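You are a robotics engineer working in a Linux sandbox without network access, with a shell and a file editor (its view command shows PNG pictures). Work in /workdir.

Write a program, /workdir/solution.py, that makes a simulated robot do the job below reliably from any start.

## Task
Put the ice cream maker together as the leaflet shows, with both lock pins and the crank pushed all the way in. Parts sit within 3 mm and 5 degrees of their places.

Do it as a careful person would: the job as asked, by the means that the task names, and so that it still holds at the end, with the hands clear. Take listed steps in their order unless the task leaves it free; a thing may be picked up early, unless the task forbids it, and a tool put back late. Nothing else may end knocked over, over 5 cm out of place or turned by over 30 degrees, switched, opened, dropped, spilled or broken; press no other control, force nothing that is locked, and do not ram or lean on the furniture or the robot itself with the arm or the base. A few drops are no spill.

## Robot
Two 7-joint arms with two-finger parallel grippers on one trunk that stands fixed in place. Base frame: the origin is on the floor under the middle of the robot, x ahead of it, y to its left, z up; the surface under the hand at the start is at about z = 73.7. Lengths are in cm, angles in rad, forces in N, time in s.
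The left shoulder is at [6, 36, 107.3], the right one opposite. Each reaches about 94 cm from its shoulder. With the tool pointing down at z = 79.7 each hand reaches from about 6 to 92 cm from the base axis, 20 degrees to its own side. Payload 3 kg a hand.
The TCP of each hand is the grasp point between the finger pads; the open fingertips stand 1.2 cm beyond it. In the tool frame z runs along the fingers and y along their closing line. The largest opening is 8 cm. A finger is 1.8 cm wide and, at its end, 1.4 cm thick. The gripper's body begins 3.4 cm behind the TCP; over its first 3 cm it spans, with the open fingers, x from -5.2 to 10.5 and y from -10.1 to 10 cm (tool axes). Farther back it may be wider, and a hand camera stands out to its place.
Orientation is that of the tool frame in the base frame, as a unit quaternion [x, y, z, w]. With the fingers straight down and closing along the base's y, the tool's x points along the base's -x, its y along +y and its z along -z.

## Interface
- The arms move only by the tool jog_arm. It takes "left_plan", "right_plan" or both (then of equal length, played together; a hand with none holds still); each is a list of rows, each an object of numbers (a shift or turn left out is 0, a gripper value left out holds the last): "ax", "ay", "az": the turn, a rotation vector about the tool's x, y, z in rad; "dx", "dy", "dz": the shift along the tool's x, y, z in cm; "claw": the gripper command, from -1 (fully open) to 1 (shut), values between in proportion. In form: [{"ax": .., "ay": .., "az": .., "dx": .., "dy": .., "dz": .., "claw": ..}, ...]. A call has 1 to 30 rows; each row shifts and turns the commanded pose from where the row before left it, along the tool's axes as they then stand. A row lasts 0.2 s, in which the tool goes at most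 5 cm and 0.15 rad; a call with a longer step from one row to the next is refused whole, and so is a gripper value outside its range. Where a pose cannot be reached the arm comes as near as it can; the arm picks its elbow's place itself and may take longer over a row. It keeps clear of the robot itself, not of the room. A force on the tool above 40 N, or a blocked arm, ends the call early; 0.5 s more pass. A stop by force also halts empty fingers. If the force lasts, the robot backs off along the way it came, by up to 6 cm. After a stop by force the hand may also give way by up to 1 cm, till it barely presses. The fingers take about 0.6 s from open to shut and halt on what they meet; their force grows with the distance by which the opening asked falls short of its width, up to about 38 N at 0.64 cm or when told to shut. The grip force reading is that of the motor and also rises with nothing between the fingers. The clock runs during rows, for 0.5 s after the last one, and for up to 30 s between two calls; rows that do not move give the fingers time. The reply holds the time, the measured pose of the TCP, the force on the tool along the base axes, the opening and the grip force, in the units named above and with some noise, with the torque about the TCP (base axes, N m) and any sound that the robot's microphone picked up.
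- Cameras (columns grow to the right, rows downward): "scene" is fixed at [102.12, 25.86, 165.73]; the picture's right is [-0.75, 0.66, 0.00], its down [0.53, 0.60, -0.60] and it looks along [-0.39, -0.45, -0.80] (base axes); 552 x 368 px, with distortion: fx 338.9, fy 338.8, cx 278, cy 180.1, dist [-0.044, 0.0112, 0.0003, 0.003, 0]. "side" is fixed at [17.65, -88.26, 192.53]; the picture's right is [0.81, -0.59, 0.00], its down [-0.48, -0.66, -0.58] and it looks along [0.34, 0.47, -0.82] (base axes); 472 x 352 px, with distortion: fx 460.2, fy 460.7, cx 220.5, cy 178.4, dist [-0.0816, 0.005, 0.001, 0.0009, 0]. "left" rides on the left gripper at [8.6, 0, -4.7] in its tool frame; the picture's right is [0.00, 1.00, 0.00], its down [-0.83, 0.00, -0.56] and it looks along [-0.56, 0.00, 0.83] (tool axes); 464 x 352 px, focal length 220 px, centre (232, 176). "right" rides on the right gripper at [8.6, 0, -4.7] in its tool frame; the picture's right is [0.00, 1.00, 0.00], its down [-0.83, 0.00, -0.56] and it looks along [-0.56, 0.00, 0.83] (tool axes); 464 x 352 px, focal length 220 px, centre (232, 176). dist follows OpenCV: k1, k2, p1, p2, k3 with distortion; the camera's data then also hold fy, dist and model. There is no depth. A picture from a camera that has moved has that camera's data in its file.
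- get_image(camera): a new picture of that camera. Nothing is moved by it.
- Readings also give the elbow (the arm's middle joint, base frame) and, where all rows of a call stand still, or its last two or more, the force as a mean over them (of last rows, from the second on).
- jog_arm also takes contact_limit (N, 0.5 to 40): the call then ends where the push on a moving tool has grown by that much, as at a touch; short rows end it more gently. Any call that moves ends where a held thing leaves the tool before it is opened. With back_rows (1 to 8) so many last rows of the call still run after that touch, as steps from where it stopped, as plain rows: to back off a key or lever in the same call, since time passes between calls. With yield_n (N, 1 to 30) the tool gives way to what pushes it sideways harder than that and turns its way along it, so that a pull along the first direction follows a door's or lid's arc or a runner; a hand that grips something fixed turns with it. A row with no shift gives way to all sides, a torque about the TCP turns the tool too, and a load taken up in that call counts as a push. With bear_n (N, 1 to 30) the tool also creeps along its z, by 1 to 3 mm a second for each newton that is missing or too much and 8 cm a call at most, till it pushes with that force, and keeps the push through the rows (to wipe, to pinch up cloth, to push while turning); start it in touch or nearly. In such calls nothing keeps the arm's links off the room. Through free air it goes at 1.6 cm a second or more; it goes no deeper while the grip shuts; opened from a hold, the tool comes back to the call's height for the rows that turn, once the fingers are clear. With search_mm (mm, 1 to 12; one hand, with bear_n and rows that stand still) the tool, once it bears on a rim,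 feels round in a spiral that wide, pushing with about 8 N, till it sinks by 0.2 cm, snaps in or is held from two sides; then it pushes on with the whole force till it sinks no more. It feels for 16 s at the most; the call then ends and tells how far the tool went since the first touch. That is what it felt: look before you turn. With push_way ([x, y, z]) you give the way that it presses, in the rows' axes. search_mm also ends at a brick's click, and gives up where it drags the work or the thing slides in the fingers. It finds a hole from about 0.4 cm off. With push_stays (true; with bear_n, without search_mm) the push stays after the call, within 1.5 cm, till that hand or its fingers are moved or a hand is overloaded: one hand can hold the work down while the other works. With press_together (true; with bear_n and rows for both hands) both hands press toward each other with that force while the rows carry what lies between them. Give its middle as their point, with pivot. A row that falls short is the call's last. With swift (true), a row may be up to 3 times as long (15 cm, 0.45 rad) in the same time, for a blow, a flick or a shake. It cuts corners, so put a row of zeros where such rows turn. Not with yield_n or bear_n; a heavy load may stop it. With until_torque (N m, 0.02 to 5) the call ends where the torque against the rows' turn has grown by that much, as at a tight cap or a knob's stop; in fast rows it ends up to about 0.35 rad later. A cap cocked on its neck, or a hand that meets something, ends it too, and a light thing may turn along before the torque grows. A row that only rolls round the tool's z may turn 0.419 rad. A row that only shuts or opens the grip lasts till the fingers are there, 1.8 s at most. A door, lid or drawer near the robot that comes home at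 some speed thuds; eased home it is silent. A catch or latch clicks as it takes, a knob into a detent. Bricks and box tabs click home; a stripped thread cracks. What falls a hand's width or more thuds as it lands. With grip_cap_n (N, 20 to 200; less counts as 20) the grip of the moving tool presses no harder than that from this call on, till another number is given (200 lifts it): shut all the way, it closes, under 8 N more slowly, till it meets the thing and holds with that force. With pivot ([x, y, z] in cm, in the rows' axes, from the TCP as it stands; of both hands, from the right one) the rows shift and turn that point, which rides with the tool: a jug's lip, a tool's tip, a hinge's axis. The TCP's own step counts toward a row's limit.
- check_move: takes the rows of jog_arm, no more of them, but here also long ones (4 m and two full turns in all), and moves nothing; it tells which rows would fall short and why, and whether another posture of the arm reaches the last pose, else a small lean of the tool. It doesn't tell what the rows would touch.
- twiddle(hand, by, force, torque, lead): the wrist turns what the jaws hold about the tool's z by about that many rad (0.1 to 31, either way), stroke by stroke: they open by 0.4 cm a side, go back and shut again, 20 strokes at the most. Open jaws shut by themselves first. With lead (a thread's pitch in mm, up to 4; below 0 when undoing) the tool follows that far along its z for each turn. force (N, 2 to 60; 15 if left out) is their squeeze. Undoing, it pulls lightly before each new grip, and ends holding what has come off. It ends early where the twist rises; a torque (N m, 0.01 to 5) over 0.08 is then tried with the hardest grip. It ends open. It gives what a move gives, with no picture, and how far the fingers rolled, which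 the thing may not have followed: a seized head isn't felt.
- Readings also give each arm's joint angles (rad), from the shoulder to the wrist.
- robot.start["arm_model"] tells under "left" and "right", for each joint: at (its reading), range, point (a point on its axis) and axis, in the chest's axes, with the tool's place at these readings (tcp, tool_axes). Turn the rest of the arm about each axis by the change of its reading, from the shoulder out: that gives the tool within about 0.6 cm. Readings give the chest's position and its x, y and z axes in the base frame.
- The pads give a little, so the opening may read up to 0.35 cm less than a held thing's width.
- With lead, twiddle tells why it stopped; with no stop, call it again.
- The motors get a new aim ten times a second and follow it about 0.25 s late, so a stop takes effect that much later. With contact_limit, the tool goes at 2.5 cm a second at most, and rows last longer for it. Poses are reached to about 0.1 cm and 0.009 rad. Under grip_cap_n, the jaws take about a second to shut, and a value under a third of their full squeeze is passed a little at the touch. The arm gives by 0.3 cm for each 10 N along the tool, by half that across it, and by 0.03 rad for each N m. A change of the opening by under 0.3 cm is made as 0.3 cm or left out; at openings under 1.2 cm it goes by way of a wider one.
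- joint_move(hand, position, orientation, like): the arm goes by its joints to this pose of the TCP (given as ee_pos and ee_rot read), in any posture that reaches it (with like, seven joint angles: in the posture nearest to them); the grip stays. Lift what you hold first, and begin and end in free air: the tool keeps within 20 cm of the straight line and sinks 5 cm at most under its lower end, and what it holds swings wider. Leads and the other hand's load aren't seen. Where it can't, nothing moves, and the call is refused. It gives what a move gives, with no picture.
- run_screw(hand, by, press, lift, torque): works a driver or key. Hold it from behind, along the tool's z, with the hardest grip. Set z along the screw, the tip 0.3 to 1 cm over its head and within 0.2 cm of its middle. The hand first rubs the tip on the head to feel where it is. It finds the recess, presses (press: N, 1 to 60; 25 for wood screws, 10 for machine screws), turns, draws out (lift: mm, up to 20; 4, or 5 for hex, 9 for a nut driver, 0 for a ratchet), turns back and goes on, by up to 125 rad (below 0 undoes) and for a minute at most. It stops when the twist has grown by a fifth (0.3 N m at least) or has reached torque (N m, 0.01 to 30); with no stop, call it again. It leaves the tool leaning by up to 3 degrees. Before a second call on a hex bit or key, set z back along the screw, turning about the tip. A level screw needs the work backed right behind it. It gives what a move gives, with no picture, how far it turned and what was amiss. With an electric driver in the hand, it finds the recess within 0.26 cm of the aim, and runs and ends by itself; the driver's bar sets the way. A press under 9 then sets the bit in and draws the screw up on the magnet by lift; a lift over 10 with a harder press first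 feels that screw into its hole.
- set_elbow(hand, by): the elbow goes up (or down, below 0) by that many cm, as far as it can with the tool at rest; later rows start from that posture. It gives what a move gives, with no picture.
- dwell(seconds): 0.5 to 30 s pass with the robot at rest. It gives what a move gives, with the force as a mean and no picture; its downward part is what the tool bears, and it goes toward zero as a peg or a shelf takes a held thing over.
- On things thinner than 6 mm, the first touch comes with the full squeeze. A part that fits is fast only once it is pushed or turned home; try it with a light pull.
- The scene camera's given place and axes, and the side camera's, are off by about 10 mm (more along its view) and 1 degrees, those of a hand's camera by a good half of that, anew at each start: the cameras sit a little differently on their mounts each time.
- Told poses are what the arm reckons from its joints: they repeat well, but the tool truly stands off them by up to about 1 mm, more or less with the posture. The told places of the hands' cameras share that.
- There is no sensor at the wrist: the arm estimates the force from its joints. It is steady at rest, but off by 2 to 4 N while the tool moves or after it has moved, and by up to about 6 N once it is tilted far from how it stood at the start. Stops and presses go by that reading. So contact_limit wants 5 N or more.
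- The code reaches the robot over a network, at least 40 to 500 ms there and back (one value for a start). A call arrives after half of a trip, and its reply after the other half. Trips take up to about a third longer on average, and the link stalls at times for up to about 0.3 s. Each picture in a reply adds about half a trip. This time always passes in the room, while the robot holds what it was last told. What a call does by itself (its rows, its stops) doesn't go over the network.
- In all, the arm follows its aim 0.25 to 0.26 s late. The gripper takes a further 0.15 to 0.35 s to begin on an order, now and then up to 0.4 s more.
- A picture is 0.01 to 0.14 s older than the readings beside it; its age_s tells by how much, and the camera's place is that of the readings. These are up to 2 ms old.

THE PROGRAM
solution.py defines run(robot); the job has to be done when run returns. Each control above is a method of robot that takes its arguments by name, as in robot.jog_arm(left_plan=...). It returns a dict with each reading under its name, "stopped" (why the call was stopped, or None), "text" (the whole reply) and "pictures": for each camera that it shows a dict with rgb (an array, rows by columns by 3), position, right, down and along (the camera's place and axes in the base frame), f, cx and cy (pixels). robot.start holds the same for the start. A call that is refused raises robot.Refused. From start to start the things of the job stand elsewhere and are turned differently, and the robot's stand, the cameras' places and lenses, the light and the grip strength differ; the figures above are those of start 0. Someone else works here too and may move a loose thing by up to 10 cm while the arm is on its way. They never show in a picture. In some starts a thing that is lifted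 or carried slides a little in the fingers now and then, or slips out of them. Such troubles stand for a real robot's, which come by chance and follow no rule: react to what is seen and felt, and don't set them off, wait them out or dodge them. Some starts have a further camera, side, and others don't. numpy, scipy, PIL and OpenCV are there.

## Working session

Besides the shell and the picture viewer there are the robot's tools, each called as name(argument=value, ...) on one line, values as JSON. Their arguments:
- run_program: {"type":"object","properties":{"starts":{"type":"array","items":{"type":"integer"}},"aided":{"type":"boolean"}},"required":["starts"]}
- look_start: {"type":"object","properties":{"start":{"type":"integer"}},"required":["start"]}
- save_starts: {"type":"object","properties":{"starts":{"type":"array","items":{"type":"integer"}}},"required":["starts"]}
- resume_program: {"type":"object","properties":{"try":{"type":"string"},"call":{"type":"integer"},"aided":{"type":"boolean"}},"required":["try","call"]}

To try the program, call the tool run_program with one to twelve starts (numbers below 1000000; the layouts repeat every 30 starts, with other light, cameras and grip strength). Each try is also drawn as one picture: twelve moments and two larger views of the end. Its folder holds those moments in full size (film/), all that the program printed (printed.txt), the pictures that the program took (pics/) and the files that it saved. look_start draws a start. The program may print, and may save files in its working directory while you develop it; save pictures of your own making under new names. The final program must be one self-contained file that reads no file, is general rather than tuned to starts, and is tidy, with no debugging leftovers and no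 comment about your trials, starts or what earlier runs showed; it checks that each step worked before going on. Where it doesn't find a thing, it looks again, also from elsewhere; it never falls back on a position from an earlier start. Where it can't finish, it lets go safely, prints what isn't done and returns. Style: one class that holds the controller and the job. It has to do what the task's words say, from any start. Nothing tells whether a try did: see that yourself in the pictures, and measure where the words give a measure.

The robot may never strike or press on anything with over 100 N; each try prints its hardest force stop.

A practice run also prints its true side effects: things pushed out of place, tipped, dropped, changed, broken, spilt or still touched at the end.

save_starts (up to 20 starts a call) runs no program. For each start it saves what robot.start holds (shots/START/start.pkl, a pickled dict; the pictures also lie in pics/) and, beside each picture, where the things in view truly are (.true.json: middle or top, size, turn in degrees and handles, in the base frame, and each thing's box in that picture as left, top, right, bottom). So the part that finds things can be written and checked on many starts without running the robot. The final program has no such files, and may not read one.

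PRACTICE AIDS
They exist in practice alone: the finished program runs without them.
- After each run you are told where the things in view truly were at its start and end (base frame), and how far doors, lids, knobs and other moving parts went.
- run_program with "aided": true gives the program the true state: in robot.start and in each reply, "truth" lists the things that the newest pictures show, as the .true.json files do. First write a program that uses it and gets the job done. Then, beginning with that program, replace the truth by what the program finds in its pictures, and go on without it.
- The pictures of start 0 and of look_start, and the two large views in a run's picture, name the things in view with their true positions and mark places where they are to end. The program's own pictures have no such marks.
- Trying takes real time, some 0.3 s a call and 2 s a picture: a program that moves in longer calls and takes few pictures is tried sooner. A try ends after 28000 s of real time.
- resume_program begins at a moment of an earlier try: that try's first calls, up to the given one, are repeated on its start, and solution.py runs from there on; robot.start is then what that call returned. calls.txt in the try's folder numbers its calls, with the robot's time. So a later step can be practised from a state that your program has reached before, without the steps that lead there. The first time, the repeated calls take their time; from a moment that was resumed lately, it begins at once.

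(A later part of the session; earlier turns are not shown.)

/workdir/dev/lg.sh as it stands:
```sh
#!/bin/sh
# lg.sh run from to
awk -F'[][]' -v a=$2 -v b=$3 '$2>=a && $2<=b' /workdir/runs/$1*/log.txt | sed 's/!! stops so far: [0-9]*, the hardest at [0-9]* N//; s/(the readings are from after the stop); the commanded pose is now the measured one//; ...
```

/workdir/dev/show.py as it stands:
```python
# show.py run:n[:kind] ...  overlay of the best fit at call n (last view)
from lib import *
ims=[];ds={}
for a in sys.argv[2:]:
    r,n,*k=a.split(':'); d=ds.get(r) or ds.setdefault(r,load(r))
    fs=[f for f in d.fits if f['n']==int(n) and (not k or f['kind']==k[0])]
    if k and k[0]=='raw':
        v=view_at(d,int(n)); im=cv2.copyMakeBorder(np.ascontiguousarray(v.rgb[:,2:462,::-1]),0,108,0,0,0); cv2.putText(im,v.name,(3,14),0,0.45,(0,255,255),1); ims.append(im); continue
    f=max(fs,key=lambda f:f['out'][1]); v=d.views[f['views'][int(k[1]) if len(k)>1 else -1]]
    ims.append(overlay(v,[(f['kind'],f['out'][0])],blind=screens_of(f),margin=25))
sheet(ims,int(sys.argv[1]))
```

```bash
cd /workdir && cat src/1_geometry.py src/2_shapes.py src/3_vision.py
```

```text
"""Puts the hand-cranked ice cream maker together with two arms and their hand cameras.

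The hand cameras are calibrated first, and every thing is found by fitting the edges of its model to their pictures.
The tub is slid to where both arms reach it. Then can, dasher, cover, gear and frame are lowered in, and both pins and
the crank are pushed to their stops while the other hand backs the tub. Each step is inspected, and repeated if need be.

Lengths are in cm, angles in degrees unless they are rotation vectors, and poses are 4 x 4 matrices.
"""
from contextlib import suppress
from itertools import combinations, product
from types import SimpleNamespace

import cv2
import numpy as np
from numpy.linalg import inv, norm
from scipy.cluster.hierarchy import fclusterdata
from scipy.ndimage import gaussian_filter1d, maximum_filter
from scipy.optimize import least_squares
from scipy.spatial import ConvexHull, cKDTree
from scipy.spatial.transform import Rotation


# ---------------------------------------------------------------- poses

def shift(x=0.0, y=0.0, z=0.0):
    pose = np.eye(4)
    pose[:3, 3] = x, y, z
    return pose


def turn(vector):
    pose = np.eye(4)
    pose[:3, :3] = cv2.Rodrigues(np.array(vector, float))[0]
    return pose


def rx(angle):
    return turn([np.radians(angle), 0, 0])


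def ry(angle):
    return turn([0, np.radians(angle), 0])


def rz(angle):
    return turn([0, 0, np.radians(angle)])


def rotvec(pose):
    return Rotation.from_matrix(pose[:3, :3]).as_rotvec()


def transform(pose, points):
    return np.asarray(points) @ pose[:3, :3].T + pose[:3, 3]


def unit(vectors):
    return vectors / np.maximum(norm(vectors, axis=-1, keepdims=True), 1e-9)


def wrap(angle):
    return (angle + 180) % 360 - 180


def heading(vector):
    return np.degrees(np.arctan2(vector[1], vector[0]))


def between(a, b):
    return np.degrees(np.arctan2(norm(np.cross(a, b)), np.dot(a, b)))


def inside(cloud, spots):
    """Seen from above, how far each spot lies inside a band stretched round a cloud of points."""
    sides = ConvexHull(cloud[:, :2]).equations
    return -(spots[..., :2] @ sides[:, :2].T + sides[:, 2]).max(-1)


def ramp(value, zero, one):
    return np.clip((value - zero) / (one - zero), 0, 1)


SAME = np.eye(4)
DOWN = ry(180)
UP = np.array([0.0, 0.0, 1.0])


# ---------------------------------------------------------------- shapes of the things

PLAIN, GREEN, RED, PALE, BRASS, STEEL, FOREIGN = range(7)
TRAY_FLOOR = 0.6


def solid(outline, profile, colour, pose=SAME):
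    """A body made of an outline, scaled and lifted by each (scale, z) of a closed profile."""
    rings = [[(x * scale, y * scale, z) for x, y in outline] for scale, z in profile]
    return transform(pose, rings), colour


def arc(radius, angles):
    return [(radius * np.cos(a), radius * np.sin(a)) for a in np.radians(angles)]


def lathe(profile, colour, pose=SAME, sides=24):
    return solid(arc(1 + (np.pi / sides) ** 2 / 6, np.arange(sides) * 360 / sides), profile, colour, pose)


def rod(radius, start, end, colour, pose=SAME, bevels=(0.0, 0.0)):
    profile = [(0, start), (radius - bevels[0], start), (radius, start + bevels[0]),
               (radius, end - bevels[1]), (radius - bevels[1], end), (0, end)]
    return lathe(list(dict.fromkeys(profile)), colour, pose, 16)


def prism(outline, start, end, colour, pose=SAME):
    middle = np.mean(outline, axis=0)
    return solid(outline - middle, [(0, start), (1, start), (1, end), (0, end)], colour, pose @ shift(*middle))


def box(xs, ys, zs, colour, pose=SAME):
    return prism([(xs[0], ys[0]), (xs[1], ys[0]), (xs[1], ys[1]), (xs[0], ys[1])], *zs, colour, pose)


def shape_of(solids, spacing, grain=0.0):
    """Triangles of the solids, and marks along every edge that may show as a crease or an outline.

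    grain is the size of the details that the solids leave out.
    """
    triangles, colours, marks = [], [], []
    for a, colour in solids:
        b, d = np.roll(a, -1, 1), np.roll(a, -1, 0)
        c = np.roll(b, -1, 0)
        faces = np.stack([np.stack([a, b, c], 2), np.stack([a, c, d], 2)]).reshape(-1, 3, 3)
        faces = faces[norm(np.cross(faces[:, 1] - faces[:, 0], faces[:, 2] - faces[:, 0]), axis=1) > 1e-6]
        triangles.extend(faces)
        colours.extend([colour] * len(faces))
        normal = unit(np.cross(c - a, d - b))
        for end, other in ((b, np.roll(normal, 1, 0)), (d, np.roll(normal, 1, 1))):
            for p, q, one, two in zip(*(array.reshape(-1, 3) for array in (a, end, normal, other))):
                length = norm(q - p)
                if length > 0.01 and norm(np.cross(one, two)) > 0.02:
                    count = int(np.ceil(length / spacing))
                    marks.extend([*(p + (q - p) * (k + 0.5) / count), *(q - p) / length, *one, *two, length / count]
                                 for k in range(count))
    marks, triangles = np.array(marks), np.array(triangles)
    normals = marks[:, 6:12].reshape(-1, 2, 3)
    middle = (triangles.min((0, 1)) + triangles.max((0, 1))) / 2
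    return SimpleNamespace(
        triangles=triangles, colours=np.array(colours), points=marks[:, :3], tangents=marks[:, 3:6],
        normals=normals, lengths=marks[:, 12], crease=normals.prod(1).sum(1) < 0.8, middle=middle,
        radius=norm(triangles - middle, axis=2).max(), grain=grain,
        cloud=marks[np.unique(np.round(marks[:, :3] / 0.6), axis=0, return_index=True)[1], :3])


def tray_solids():
    profile = [(0, 0), (1, 0), (1, 1.45), (0.96, 1.45), (0.96, TRAY_FLOOR), (0, TRAY_FLOOR)]
    return [solid([(13.25, 15), (-13.25, 15), (-13.25, -15), (13.25, -15)], profile, PLAIN)]


def tub_solids():
    """Origin under the middle, the label and the pin holes toward -y, the crank's side toward +x."""
    solids = [lathe([(0, 0), (6.8, 0), (7.78, 12.5), (7.15, 12.9), (6.2, 1.2), (0, 1.2)], PLAIN, sides=36),
              lathe([(7.3, 9.5), (7.6, 9.5), (7.66, 10.3), (7.3, 10.3)], PLAIN, sides=36)]
    for end in (1, -1):
        solids.append(rod(0.48, 1.5, 1.74, GREEN, shift(8.1 * end, 0, 14.0) @ rx(90)))
        solids += [box(sorted(np.multiply(xs, end)), ys, zs, GREEN) for xs, ys, zs in (
            ((6.92, 9.3), (0.77, 2.03), (12.8, 15.16)), ((6.92, 9.3), (-1.73, -0.77), (12.8, 15.16)),
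            ((9.4, 9.78), (-1.73, 2.03), (12.8, 15.16)), ((7.65, 9.78), (-1.73, 2.03), (12.55, 12.8)),
            ((7.72, 8.05), (-0.95, 0.95), (9.6, 12.5)))]
    return solids


def dasher_solids():
    """Origin at the foot; the slots of the paddles are drawn as plain patches."""
    solids = [rod(0.41, 0, 14.2, STEEL, bevels=(0.22, 0.22))]
    for side in map(rz, (0, 90, 180, 270)):
        solids.append(prism([(0, 2.3), (2.9, 2.3), (3.5, 2.9), (3.5, 9.2), (0, 9.2)], -0.15, 0.15, PALE, side @ rx(90)))
        solids += [box((1.1, 2.7), (-0.16, 0.16), (z - 0.52, z + 0.52), PLAIN, side) for z in (3.85, 5.75, 7.65)]
    return solids


def frame_solids():
    """Origin between the feet, the tube toward +x; the pin holes are drawn as plain patches."""
    dome = [(0, 2.4), (1.97, 2.4), (1.97, 3.35), (2.08, 3.35), (2.08, 5.1), (1.9, 5.4), (1.3, 5.7), (0, 5.8)]
    return [box((-9.27, 9.27), (-0.7, 0.7), (2.43, 3.41), GREEN),
            *(box((6.9, 9.27), (-0.7, 0.7), (0, 2.43), GREEN, rz(end)) for end in (0, 180)),
            *(rod(0.33, -0.71, 0.71, PLAIN, shift(x, 0, 1.22) @ rx(90)) for x in (-8.12, 8.12)),
            lathe(dome, GREEN),
            lathe([(0.7, 0), (1, 0), (1, 8.23), (0.7, 8.23)], GREEN, shift(z=4.4) @ ry(90))]


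def crank_solids():
    """Origin where the shaft, which points toward -x, meets the arm, which hangs toward -z."""
    section = [(0.12, -0.75), (0.52, -0.75), (0.64, -0.6), (0.64, 0.6), (0.52, 0.75), (0.12, 0.75), (0, 0.6), (0, -0.6)]
    return [rod(0.5, -8.95, 0.3, STEEL, ry(90), (0.2, 0)), prism(section, -8.22, 0.72, GREEN),
            rod(1.0, 0.75, 6.1, RED, shift(z=-7.5) @ ry(90), (0.28, 0.32))]


SHAPES = {
    "tray": shape_of(tray_solids(), 0.8),
    "tub": shape_of(tub_solids(), 0.3),
    "framed tub": shape_of(tub_solids() + [(rings + 12.8 * UP, colour) for rings, colour in frame_solids()], 0.35),
    "can": shape_of([lathe([(0, 0), (3.97, 0), (4, 10.8), (3.7, 10.8), (3.7, 0.4), (0, 0.4)], PALE, sides=36)], 0.4),
    "dasher": shape_of(dasher_solids(), 0.4),
    "cover": shape_of([lathe([(0.47, 0), (4.44, 0), (4.44, 1.02), (4.28, 1.2), (1.2, 1.2), (1.2, 2.5), (0.47, 2.5)],
                             PALE, sides=36)], 0.3),
    "gear": shape_of([lathe([(0.47, 0), (1.9, 0), (1.9, 1.2), (0.6, 1.2), (0.47, 1.05)], BRASS, sides=36)], 0.25, 0.2),
    "frame": shape_of(frame_solids(), 0.35),
    "pin": shape_of([rod(0.8, -1.6, 0, RED, rx(-90), (0.19, 0)), rod(0.3, -0.3, 3.2, STEEL, rx(-90), (0, 0.22))], 0.15),
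    "crank": shape_of(crank_solids(), 0.3),
}
PADS = shape_of([box((-0.87, 0.87), (4, 4.85), (-0.5, 1.06), PLAIN, rz(side)) for side in (0, 180)], 0.15)
FINGER = shape_of([box((-0.95, 0.95), (0, 1.5), (-0.65, 1.1), PLAIN),
                   prism([(0.8, -0.5), (1.8, -3.4), (3.3, -3.4), (1.7, -0.5)], -1.1, 1.1, PLAIN, ry(90) @ rz(90))], 1.0)


# ---------------------------------------------------------------- seeing

MOUNT = shift(8.6, 0, -4.7) @ ry(-34.28) @ rz(90)
# By colour: how far its edges are where they seem, and how surely it shows (metal mirrors the room).
EDGE_WEIGHT = np.array([0.3, 1, 1, 1, 1, 0.3, 0])
TINT_WEIGHT = np.array([0, 0.9, 0.9, 0.35, 0.3, 0, 0])


def smoothed(rgb):
    """A picture with its grain evened out and, if the lens is soft, its edges steepened."""
    fine, coarse = (cv2.GaussianBlur(rgb.astype(np.float32), (0, 0), sigma) for sigma in (0.6, 1.5))
    steep, gentle = (np.hypot(*np.gradient(cv2.cvtColor(image, cv2.COLOR_RGB2GRAY))) for image in (fine, coarse))
    edges = gentle >= np.percentile(gentle, 99)
    sharpness = steep[edges].sum() / (gentle[edges].sum() + 1)
    return (fine + 1.5 * float(ramp(sharpness, 1.58, 1.36)) * (fine - coarse)).clip(0)


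def make_view(picture, tool, opening, correction):
    """A hand camera's picture with its pose, the tool's pose and the fingers that stand in it."""
    told = shift(*picture["position"])
    told[:3, :3] = Rotation.from_matrix(np.array([picture[k] for k in ("right", "down", "along")]).T).as_matrix()
    rgb = np.ascontiguousarray(picture["rgb"], np.uint8)
    return SimpleNamespace(
        rgb=rgb, smooth=smoothed(rgb), told=told, tool=tool,
        pose=told @ correction, f=picture["f"], centre=np.array([picture["cx"], picture["cy"]]) - 0.5,
        blind=np.concatenate([transform(tool @ rz(a) @ shift(y=opening / 2), FINGER.triangles) for a in (0, 180)]))


def shrunk(view, factor):
    if factor <= 1:
        return view
    rgb = cv2.resize(view.rgb, None, fx=1 / factor, fy=1 / factor, interpolation=cv2.INTER_AREA)
    return SimpleNamespace(**dict(vars(view), rgb=rgb, smooth=smoothed(rgb), f=view.f / factor,
                                  centre=(view.centre + 0.5) / factor - 0.5))


def project(view, points):
    local = transform(inv(view.pose), points)
    return local[..., :2] / np.maximum(local[..., 2:], 0.01) * view.f + view.centre


def in_picture(view, pixels, margin=3):
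    return ((pixels > margin) & (pixels < np.array(view.rgb.shape[1::-1]) - 1 - margin)).all(-1)


def sample(image, pixels, mode=cv2.INTER_LINEAR):
    return cv2.remap(image, pixels.astype(np.float32), None, mode, borderMode=cv2.BORDER_REPLICATE)


def open_mask(view):
    """1 where the picture shows the room rather than the fingers."""
    mask = np.ones(view.rgb.shape[:2], np.uint8)
    for corners in project(view, view.blind):
        cv2.fillConvexPoly(mask, np.round(corners).astype(np.int32), 0)
    return cv2.erode(mask, np.ones((7, 7), np.uint8), borderValue=0)


def tints(rgb):
    """How much each pixel looks like each of the colours, from 0 to 1."""
    r, g, b = np.moveaxis(rgb, -1, 0)
    green = ramp((g - r) / (g + r + 20), -0.01, 0.1)
    red = ramp((r - 2 * g + b) / (r + 30), 0.14, 0.3)
    pale = ramp((r - b) / (r + b + 10), 0.26, 0.12) * ramp(g, 25, 60) * (1 - green)
    brass = ramp((g - b) / (g + b + 20), 0.2, 0.36) * (1 - green) * (1 - red)
    return np.stack([0 * r, green, red, pale, brass, pale, 0 * r], -1)


def first_hits(triangles, points):
    """For rays from the origin to points: the point's distance over that of the first triangle met, and which."""
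    a, b, c = np.moveaxis(triangles, 1, 0)
    volume = (a * np.cross(b, c)).sum(1)
    front = np.flatnonzero(volume < -1e-7)
    shares = [points.astype(np.float32) @ (np.cross(p[front], q[front]) / volume[front, None]).astype(np.float32).T
              for p, q in ((b, c), (c, a), (a, b))]
    nearness = sum(shares) * (np.minimum.reduce(shares) > -1e-5)
    return nearness.max(1), front[nearness.argmax(1)]


def visible_marks(shape, pose, eye, blind):
    """The marks that an eye sees of a shape, with the colours on their two sides and their weights."""
    points = transform(pose, shape.points) - eye
    facing = np.einsum("nkj,nj->nk", shape.normals @ pose[:3, :3].T, points) < 0
    outline = facing[:, 0] != facing[:, 1]
    kept = np.flatnonzero(outline | (shape.crease & facing[:, 0]))
    triangles = np.concatenate([transform(pose, shape.triangles), blind]) - eye
    colours = np.concatenate([shape.colours, np.full(len(blind), FOREIGN)])
    distance = norm(points, axis=1)
    kept = kept[(first_hits(triangles, points[kept])[0] - 1) * distance[kept] < 0.05]
    tangents = shape.tangents[kept] @ pose[:3, :3].T
    across = np.cross(unit(points[kept]), tangents)
    sides = []
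    for sign in (-1, 1):
        nearness, which = first_hits(triangles, points[kept] + sign * unit(across) * distance[kept, None] / 220)
        sides.append(np.where(nearness > 0, colours[which], PLAIN))
    weights = shape.lengths[kept] * norm(across, axis=1) * EDGE_WEIGHT[np.array(sides)].max(0)
    weights *= np.where(sides[0] != sides[1], 1, np.where(outline[kept], 0.7, 0.4))
    return points[kept] + eye, tangents, np.transpose(sides), weights


def measure_edges(shape, pose, view, blind, offsets):
    """For each mark seen: its place, its pixels per cm of motion, its weight and the edge strength across it."""
    blind = np.concatenate([view.blind, *blind])
    points, tangents, sides, weights = visible_marks(shape, pose, view.pose[:3, 3], blind)
    seen = in_picture(view, project(view, points)) & (weights > 0)
    if not seen.any():
        return None
    points, tangents, sides, weights = points[seen], tangents[seen], sides[seen], weights[seen]
    pixels = project(view, points)
    along = unit(project(view, points + 0.01 * tangents) - pixels)
    across = along[:, ::-1] * [-1, 1]
    gains = np.stack([((project(view, points + step) - pixels) * across).sum(1) * 100 for step in np.eye(3) / 100], 1)
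    line = pixels[:, None] + offsets[:, None] * across[:, None]

    def band(aside, ahead):
        return sample(view.smooth, line + (aside * across + ahead * along)[:, None], cv2.INTER_CUBIC).clip(0)

    a, b, c, d = band(-0.7, -0.9), band(-0.7, 0.9), band(0.7, -0.9), band(0.7, 0.9)
    step, slant = norm(c + d - a - b, axis=2) / 2.8, norm(b + d - a - c, axis=2) / 3.6
    trust = step ** 2 / (step ** 2 + (3 * slant) ** 2 + (2.5 + 0.015 * norm(a + d, axis=2)) ** 2)
    before, after = tints(band(-1.5, 0)), tints(band(1.5, 0))
    rows = np.arange(len(points))
    for colour, inside, outside in ((sides[:, 0], before, after), (sides[:, 1], after, before)):
        bounded = (sides[:, 0] != sides[:, 1]) & (sides.max(1) != FOREIGN)
        likeness = ramp(inside[rows, :, colour] - 0.6 * outside[rows, :, colour] * bounded[:, None], 0, 0.6)
        trust *= 1 - TINT_WEIGHT[colour, None] * (1 - likeness)
    return points, gains, weights * np.minimum(norm(gains, axis=1), 12), step, trust


def fit(shape, pose, views, axes, spread, blind=(), reach=8):
    """Moves a shape till its edges lie on those in the views.

    spread tells how far it may be off along and (in degrees) about the given axes, reach how many pixels.
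    Gives the pose and the share of its edges that the views confirm.
    """
    spread = np.r_[spread[:3], np.radians(spread[3:])] + 1e-6
    local, x, share = inv(axes) @ pose, np.zeros(6), 0.0
    dice = np.random.default_rng(0)
    for width in (reach, (reach + 3) / 2, 3, 2.5):
        offsets = np.arange(-width, width + 0.1, 0.5)
        found = [edges for edges in (measure_edges(shape, pose, view, blind, offsets) for view in views) if edges]
        if not found:
            return pose, 0.0
        points, gains, weights, step, trust = map(np.concatenate, zip(*found))
        gains = gains @ axes[:3, :3]
        slope = np.c_[gains, np.cross(transform(inv(axes), points) - x[:3], gains)] * spread
        left, mid, right = step[:, :-2], step[:, 1:-1], step[:, 2:]
        peaks = trust[:, 1:-1] * ((mid > left) & (mid >= right))
        places = offsets[1:-1] + 0.25 * ((right - left) / np.maximum(2 * mid - left - right, 1e-6)).clip(-1, 1)
        prior, change = x / spread, np.zeros(6)
        if width > 3:
            table = np.pad(gaussian_filter1d(peaks, 1.8, axis=1, mode="constant"), ((0, 0), (1, 1))) * 4.5
            stiffness = slope.T @ (slope * weights[:, None]) / weights.sum()
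            for pixels in (width / 2, width / 3, width / 5, 0.7):
                trials = dice.multivariate_normal(change, inv(np.eye(6) + 2 * stiffness / pixels ** 2), 250)
                trials[0] = change
                cells = np.round((slope @ trials.T + width) * 2).astype(int).clip(0, len(offsets) - 1)
                merit = weights @ np.take_along_axis(table, cells, 1) / weights.sum()
                change = trials[np.argmax(merit - 0.004 * ((prior + trials) ** 2).sum(1))]
        for blur in (1.0, 1.0, 0.8, 0.8, 0.6, 0.6, 0.5, 0.5, 0.5):
            misses = places - (slope @ change)[:, None]
            belief = peaks * np.exp(-0.5 * (misses / blur) ** 2)
            belief *= (weights / (belief.sum(1) + 0.25))[:, None]
            change = np.linalg.solve(slope.T @ (slope * belief.sum(1)[:, None]) + 6 * np.eye(6),
                                     slope.T @ (belief * places).sum(1) - 6 * prior)
        share = weights @ (peaks * np.exp(-0.5 * misses ** 2)).max(1) / (weights.sum() + 10)
        x += change * spread
        pose = axes @ shift(*x[:3]) @ turn(x[3:]) @ local
    return pose, share


def plan_layer(views, masks, grid, height):
    """The views laid on a level grid at a height: mean edge strength in eight directions, then mean tints."""
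    total, count = 0, np.float32(0.5)
    directions = np.float32(arc(1, np.arange(8) * 45))
    for view, mask in zip(views, masks):
        pixels = project(view, grid + height * UP)
        seen = sample(mask, pixels).astype(np.float32)[..., None]
        image = sample(view.smooth, pixels)
        dx, dy = (cv2.Sobel(np.log(image + 30), -1, *order) / 8 for order in ((0, 1), (1, 0)))
        edge = np.stack([(dx * dx - dy * dy).sum(2), 2 * (dx * dy).sum(2)], 2)
        edge /= norm(edge, axis=2, keepdims=True) + 0.06 ** 2
        total += seen * np.concatenate([cv2.GaussianBlur(edge, (0, 0), 0.6) @ directions.T, tints(image)], 2)
        count = count + seen
    return np.ascontiguousarray(np.moveaxis(total / count, 2, 0))


def search(shape, rest, period, views, low, high, count):
    """Likely poses of a shape that lies as in the pose rest, turned any way, between two corners of the table."""
    cell = max(0.25, shape.radius / 40)
    rest = shift(*-transform(rest, shape.middle)[:2]) @ rest
    overhead = rest[2, 3] * UP + [0.01, 0.02, 80]
    points, tangents, sides, weights = visible_marks(shape, rest, overhead, np.zeros((0, 3, 3)))
    chosen = np.searchsorted(np.cumsum(weights) / weights.sum(), (np.arange(120) + 0.5) / 120)
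    border = int(shape.radius / cell) + 4
    xs, ys = (np.arange(a - border * cell, b + border * cell, cell) for a, b in zip(low, high))
    grid = np.stack([*np.meshgrid(xs, ys, indexing="ij"), np.zeros((len(xs), len(ys)))], 2)
    masks = [open_mask(view) for view in views]
    heights = np.round(points[:, 2] * 2) / 2

    def window(layer, point):
        i, j = np.round(point[:2] / cell).astype(int) + border
        return layer[i:i + len(xs) - 2 * border, j:j + len(ys) - 2 * border]

    yaws = np.arange(0, period or 1, min(12, np.degrees(1.5 * cell / shape.radius)))
    scores = np.zeros((len(yaws), len(xs) - 2 * border, len(ys) - 2 * border), np.float32)
    for height in set(heights[chosen]):
        layer, level = plan_layer(views, masks, grid, height), chosen[heights[chosen] == height]
        for score, yaw in zip(scores, yaws):
            normals = transform(rz(yaw - 90), unit(tangents[level] * [1, 1, 0]))
            for spot, normal, (before, after) in zip(transform(rz(yaw), points[level]), normals, sides[level]):
                score += window(layer[round(heading(normal) / 22.5) % 8], spot)
                for colour, other, aside in ((before, after, -0.3 * normal), (after, before, 0.3 * normal)):
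                    if colour != PLAIN:
                        score += 0.5 * window(layer[8 + colour], spot + aside)
                        if other != colour:
                            score -= 0.3 * window(layer[8 + colour], spot - 2 * aside)
    best = scores.max(0)
    tops = sorted(zip(*np.nonzero(best == maximum_filter(best, 7))), key=lambda top: -best[top])[:count]
    return [shift(xs[i + border], ys[j + border]) @ rz(yaws[scores[:, i, j].argmax()]) @ rest for i, j in tops]


def label_evidence(view, tub):
    """Above 0 where a view shows the bright label on the tub's -y side, below 0 where it shows bare wood there."""
    wood, label = (3.3, 8.8), (4.8, 6, 7.2)
    spots = np.array([[(x, y, z) for x, y in arc(6.8 + 0.078 * z, range(-114, -65, 4))] for z in wood + label])
    facing = (unit(transform(inv(tub), view.pose[:3, 3]) - spots[3]) * unit(spots[3] * [1, 1, 0])).sum(1)
    pixels = project(view, transform(tub, spots))
    brightness = np.log(sample(view.smooth, pixels)[..., 1:].sum(2) + 20)
    contrast = brightness[2:].mean(0) - brightness[:2].mean(0)
    return sample(open_mask(view), pixels).min(0) * ramp(facing, 0.2, 0.5) @ (2 * ramp(contrast, 0.1, 0.45) - 1)


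def match_features(views):
    """Rows of two views' numbers and the directions, each in its camera, of a spot that both show."""
    sift, found, rows = cv2.SIFT_create(contrastThreshold=0.01, enable_precise_upscale=True), [], []
    for view in views:
        mask = cv2.erode(open_mask(view), np.ones((31, 31), np.uint8))
        keys, codes = sift.detectAndCompute(cv2.cvtColor(view.rgb, cv2.COLOR_RGB2GRAY), mask)
        small = np.array([key.size < 8 for key in keys])
        rays = np.array([[*(key.pt - view.centre) / view.f, 1] for key in keys])
        found.append((rays[small], np.sqrt(codes / codes.sum(1, keepdims=True))[small]))
    for i, j in combinations(range(len(views)), 2):
        rows += [[i, j, *found[i][0][best.queryIdx], *found[j][0][best.trainIdx]]
                 for best, second in cv2.BFMatcher().knnMatch(found[i][1], found[j][1], k=2)
                 if best.distance < 0.7 * second.distance]
    return np.array(rows)


def find_tcp(views, mount):
    """Where the camera has the point midway between the wide open pads."""
    views = [SimpleNamespace(**dict(vars(view), pose=mount, blind=view.blind[:0])) for view in views]
    fits = [fit(PADS, shift(z=z), views, SAME, (0.3, 0.3, 0.3, 0, 0, 0)) for z in np.arange(-1.2, 1.3, 0.6)]
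    return transform(inv(mount), max(fits, key=lambda result: result[1])[0][:3, 3])


def calibrate(views):
    """How the camera truly sits against its told pose, and the spots of the room that showed this."""
    told, matches = np.array([view.told for view in views]), match_features(views)

    def rays(correction, rows):
        one, two = (told @ correction)[rows[:, :2].astype(int).T]
        return (one[:, :3, 3], two[:, :3, 3] - one[:, :3, 3],
                unit(np.einsum("nij,nj->ni", one[:, :3, :3], rows[:, 2:5])),
                unit(np.einsum("nij,nj->ni", two[:, :3, :3], rows[:, 5:8])))

    def misses(correction, rows):
        _, base, a, b = rays(correction, rows)
        across_a, across_b = np.cross(base, a), np.cross(base, b)
        return views[0].f * (a * across_b).sum(1) / np.hypot(norm(across_a, axis=1), norm(across_b, axis=1))

    def solve(model, x):
        for gate, scale in ((20, 3), (5, 1), (2, 0.5)):
            rows = matches[abs(misses(model(x), matches)) < gate]
            x = least_squares(lambda y: misses(model(y), rows), x, loss="cauchy", f_scale=scale, x_scale="jac").x
        return model(x)

    mount = np.mean([inv(view.tool) @ view.told for view in views], axis=0)
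    tcp = find_tcp(views, mount @ solve(lambda x: shift(*x[:3]) @ turn(x[3:]), np.zeros(6)))
    correction = solve(lambda x: shift(*inv(mount)[:3, 3]) @ turn(x) @ shift(*-tcp), np.zeros(3))
    origin, base, a, b = rays(correction, matches[abs(misses(correction, matches)) < 0.6])
    across = np.cross(a, b)
    depth = (np.cross(base, b) * across).sum(1) / (across ** 2).sum(1)
    return correction, (origin + a * depth[:, None])[(norm(across, axis=1) > 0.15) & (depth > 10)]
```

```bash
cd /workdir && sh dev/lg.sh 041_start320 222 300 220; cd dev; python3 show.py 2 041_start320:267 041_start320:269
```

```text
[222] . l inspect>look_at>travel>move 8 t 432.0 [ 64.38 14.62 100.79] F [ 1. -1. -1.] w 5.15 0.0 j 0.2 
[224] . l inspect>look_at>travel>move 13 t 435.8 [ 63.94 13.46 100.79] F [ 0. -0. 0.] w 5.15 0.1 j 0.1 
[225] refit ok tub n=1 v=2 share 0.43 moved 0.06 err [-0.05 -0.07 -0.19] yaw 0.0 tilt 0.0/0
[225] refit ok gear n=2 v=2 share 0.52 moved 0.15 err [-0.09 -0.07 -0.04] yaw 54.9 tilt 0.3/0
[225] INSPECT gear True [0.13 0.11 0.25] [-0.09 0.05 0.13]
[225] ATTEMPT frame t=435.8
[226] . l locate>look_at>park>travel>move 15 t 440.3 [ 38.09 42.05 112.06] F [ 1. -1. -1.] w 5.15 0.0 j -0.2 
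[227] . r locate>look_at>travel>move 18 t 444.6 [ 77.34 -12.77 98.21] F [ 2. -1. -2.] w 8.0 0.0 j 0.4 
[229] . r locate>look_at>travel>move 14 t 448.6 [ 80.42 -26.47 98.19] F [ 1. -1. -2.] w 8.0 0.0 j 0.6 
[230] refit ok frame n=1 v=2 share 0.47 moved 0.05 err [-0.01 -0.01 -0.12] yaw -0.2 tilt 2.3/2
[231] grip frame right [ 3.6 -0.29 4.62] lean [ 8. -36. 0.] roll 43 strain 12.1
[232] . r pick>take_hold>set_fingers 1 t 451.1 [ 80.4 -26.5 98.18] F [ 1. -1. -1.] w 4.4 0.0 j 0.6 
[233] . r pick>take_hold>travel>move 19 t 455.6 [ 90.83 -20.56 99.08] F [-1. 0. -1.] w 4.4 0.1 j 0.6 
[234] refit ok frame n=1 v=1 share 0.41 moved 0.01 err [-0. -0. -0.13] yaw -0.2 tilt 2.2/2
[235] . r pick>take_hold>move 6 t 457.9 [ 91.34 -20.45 82.01] F [-0. -1. -1.] w 4.4 0.1 j 0.5 
[236] refit ok frame n=1 v=1 share 0.39 moved 0.05 err [-0.01 0.04 -0.15] yaw -0.6 tilt 2.1/2
[237] . r pick>take_hold>settle>move 1 t 459.3 [ 91.37 -20.41 82.02] F [ 2. 0. -1.] w 4.4 0.0 j 0.5 
[238] . r pick>take_hold>creep 15 t 463.0 [ 93.72 -19.92 78.83] F [-1. -1. -0.] w 4.4 0.1 j 0.5 {'cl': 7} 
[239] . r pick>take_hold>set_fingers 1 t 464.4 [ 93.77 -19.94 79. ] F [ 1. -1. 2.] w 1.95 28.8 j 0.5 
[240] . r pick>move 5 t 466.1 [ 93.72 -19.99 81.85] F [ 3. -0. -4.] w 1.88 28.7 j 0.5 
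[241] . r pick>move 8 t 468.4 [ 93.73 -19.99 100.46] F [ 2. -1. -3.] w 1.88 29.2 j 0.6 
[242] held frame n=49 v=1 share 0.45 moved 0.69 err [ 0.42 0.08 -0.18] yaw -2.7 tilt 16.4/14 inhand [-3.56 1.63 4.87] short 9.0 askew 15
[242] SEAT
[242] SETDOWN
[244] . r set_down>travel>move 18 t 475.3 [84.45 -5.94 84.63] F [ 0. 2. -5.] w 1.88 29.0 j 0.7 
[245] held frame n=1 v=1 share 0.43 moved 0.16 err [ 0.03 0.01 -0.03] yaw -0.4 tilt 0.5/1 inhand [-3.57 1.58 4.72] short -7.1 askew 0
[246] . r set_down>settle>move 1 t 476.8 [84.38 -5.99 84.61] F [ 1. 1. -5.] w 1.88 29.7 j 0.7 
[247] . r set_down>feel 27 t 482.4 [84.43 -6.03 79.64] F [ 0. 1. -3.] w 1.88 28.8 j 0.7 {'cl': 7} !! stopped in row 24 (right hand): the force on the tool changed by as much as was asked; the commanded pose now lies on t
[247] release short -12.08
[248] . r set_down>release>set_fingers 1 t 483.6 [84.43 -6.01 79.65] F [ 2. 1. -1.] w 2.98 0.0 j 0.7 
[249] . r set_down>release>move 5 t 485.3 [83.27 -6.99 83.4 ] F [ 0. 2. -1.] w 2.98 0.1 j 0.7 
[251] . l work>recover>move 1 t 488.0 [ 38.12 42.02 112.06] F [ 0. -1. 1.] w 5.15 0.0 j -0.2 
[252] . r work>recover>move 11 t 490.9 [83.26 -6.98 96.85] F [ 1. 1. -1.] w 2.98 0.1 j 0.8 
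[253] . r recover>park>travel>move 30 t 497.7 [ 37.95 -42.02 111.97] F [ 3. 1. -2.] w 2.98 0.1 j 0.5 
[254] . r recover>park>travel>move 1 t 498.6 [ 37.96 -42. 111.96] F [ 3. 1. -2.] w 2.98 0.1 j 0.5 
[255] UNWIND right [-0.88, -0.888, 0.546, 2.594, 0.426, 1.379, -0.6] [-0.297, -0.749, 0.089, 2.616, 0.066, 1.274, -0.248] []
[256] . r locate>look_at>travel>move 21 t 505.5 [ 57.16 11.47 101.43] F [ 0. -2. -0.] w 2.98 0.0 j 0.6 
[258] . r locate>look_at>travel>move 12 t 509.0 [ 61.91 5.8 101.53] F [ 1. 1. -4.] w 2.98 0.1 j 0.8 
[259] refit ok tub n=1 v=2 share 0.42 moved 0.14 err [ 0.08 -0.01 -0.18] yaw 0.1 tilt 0.0/0
[259] ATTEMPT frame t=509.0
[260] . r locate>look_at>travel>move 16 t 513.6 [72.34 -2.83 96.92] F [ 0. 2. -1.] w 2.98 0.1 j 0.5 
[262] . r locate>look_at>travel>move 13 t 517.4 [ 75.66 -10.56 96.98] F [ 2. 2. -1.] w 2.98 0.0 j 0.7 
[263] refit ok frame n=1 v=2 share 0.46 moved 0.32 err [-0.02 -0.06 -0.19] yaw 0.1 tilt 2.2/2
[264] grip frame right [0. 0. 3.4] lean [-11. -30. 0.] roll -87 strain 4.4
[265] . r pick>take_hold>set_fingers 1 t 519.7 [ 75.66 -10.54 96.99] F [ 2. 2. -1.] w 6.47 0.1 j 0.7 
[266] . r pick>take_hold>travel>move 21 t 524.6 [79.81 -2.23 97.35] F [ 1. -0. 1.] w 6.47 0.1 j 0.2 
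[267] refit ok frame n=1 v=1 share 0.32 moved 0.03 err [-0. -0.08 -0.2 ] yaw -0.6 tilt 2.1/2
[268] . r pick>take_hold>move 6 t 527.1 [80.32 -2.31 81.14] F [-1. 0. -0.] w 6.47 0.1 j 0.1 
[269] refit FAIL frame n=1 v=1 share 0.15 moved 0.36 err [ 0.22 0.19 -0.23] yaw 1.3 tilt 2.4/2
[269] PRINT frame: the frame is no longer where it was
[271] . l work>recover>move 1 t 530.2 [ 38.12 42.03 112.06] F [-1. -0. 0.] w 5.15 0.1 j -0.2 
[272] . r work>recover>move 13 t 533.5 [80.38 -2.47 97.3 ] F [ 2. -1. -1.] w 6.47 0.0 j 0.2 
[273] . r recover>park>travel>move 21 t 538.5 [ 37.93 -41.84 111.95] F [ 2. 0. -2.] w 6.47 0.0 j -0.1 
[274] . r locate>look_at>travel>move 21 t 543.4 [ 57.26 11.43 101.53] F [ 2. 1. -1.] w 6.47 0.0 j 0.4 
[276] . r locate>look_at>travel>move 12 t 546.9 [ 62.09 5.86 101.46] F [-0. -0. -1.] w 6.47 0.1 j 0.6 
[277] refit ok tub n=1 v=2 share 0.42 moved 0.04 err [ 0.07 -0.02 -0.14] yaw 0.0 tilt 0.0/0
[277] ATTEMPT frame t=546.9
[278] . r locate>look_at>travel>move 16 t 551.7 [72.27 -2.86 96.97] F [ 2. -0. -2.] w 6.47 0.0 j 0.3 
[280] . r locate>look_at>travel>move 13 t 555.4 [ 75.66 -10.71 97.04] F [ 1. 0. -2.] w 6.47 0.1 j 0.5 
[281] refit ok frame n=1 v=2 share 0.45 moved 0.10 err [ 0.04 -0.02 -0.24] yaw 0.1 tilt 2.4/2
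[282] grip frame right [0. 0. 3.4] lean [-11. -31. 0.] roll -87 strain 4.5
[283] . r pick>take_hold>set_fingers 1 t 557.3 [ 75.66 -10.7 97.03] F [ 1. 0. -2.] w 6.47 0.0 j 0.5 
[284] . r pick>take_hold>travel>move 21 t 562.3 [79.86 -2.27 97.4 ] F [1. 1. 0.] w 6.47 0.1 j 0.0 
[285] refit ok frame n=1 v=1 share 0.36 moved 0.10 err [ 0.05 -0.11 -0.24] yaw -0.7 tilt 2.3/2
[286] . r pick>take_hold>move 6 t 564.6 [80.49 -2.51 80.99] F [2. 2. 0.] w 6.47 0.2 j -0.1 
[287] refit FAIL frame n=1 v=1 share 0.18 moved 0.55 err [ 0.52 0.16 -0.24] yaw 0.4 tilt 2.7/2
[287] PRINT frame: the frame is no longer where it was
[289] . l work>recover>move 1 t 567.7 [ 38.12 42.03 112.06] F [-1. -0. 1.] w 5.15 0.0 j -0.2 
[290] . r work>recover>move 13 t 571.1 [80.48 -2.35 97.43] F [ 0. -0. 0.] w 6.47 0.1 j 0.0 
[291] . r recover>park>travel>move 21 t 576.0 [ 37.76 -41.77 111.98] F [ 0. 1. -2.] w 6.47 0.0 j -0.2 
[292] . r locate>look_at>travel>move 21 t 581.0 [ 57.27 11.38 101.4 ] F [ 2. 0. -0.] w 6.47 0.0 j 0.3 
[294] . r locate>look_at>travel>move 12 t 584.5 [ 62.11 5.88 101.51] F [ 1. -0. -3.] w 6.47 0.1 j 0.4 
[295] refit ok tub n=1 v=2 share 0.43 moved 0.03 err [ 0.07 -0.02 -0.17] yaw 0.1 tilt 0.0/0
[295] ATTEMPT frame t=584.5
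[296] . r locate>look_at>travel>move 16 t 589.2 [72.36 -2.87 96.95] F [ 3. 0. -0.] w 6.47 0.0 j 0.1 
[298] . r locate>look_at>travel>move 13 t 592.9 [ 75.68 -10.69 96.97] F [ 1. -0. -0.] w 6.47 0.0 j 0.3 
[299] refit ok frame n=1 v=2 share 0.44 moved 0.08 err [ 0.02 -0.03 -0.25] yaw -0.1 tilt 2.7/2
[300] grip frame right [0. 0. 3.4] lean [-11. -31. 0.] roll -87 strain 4.4
```

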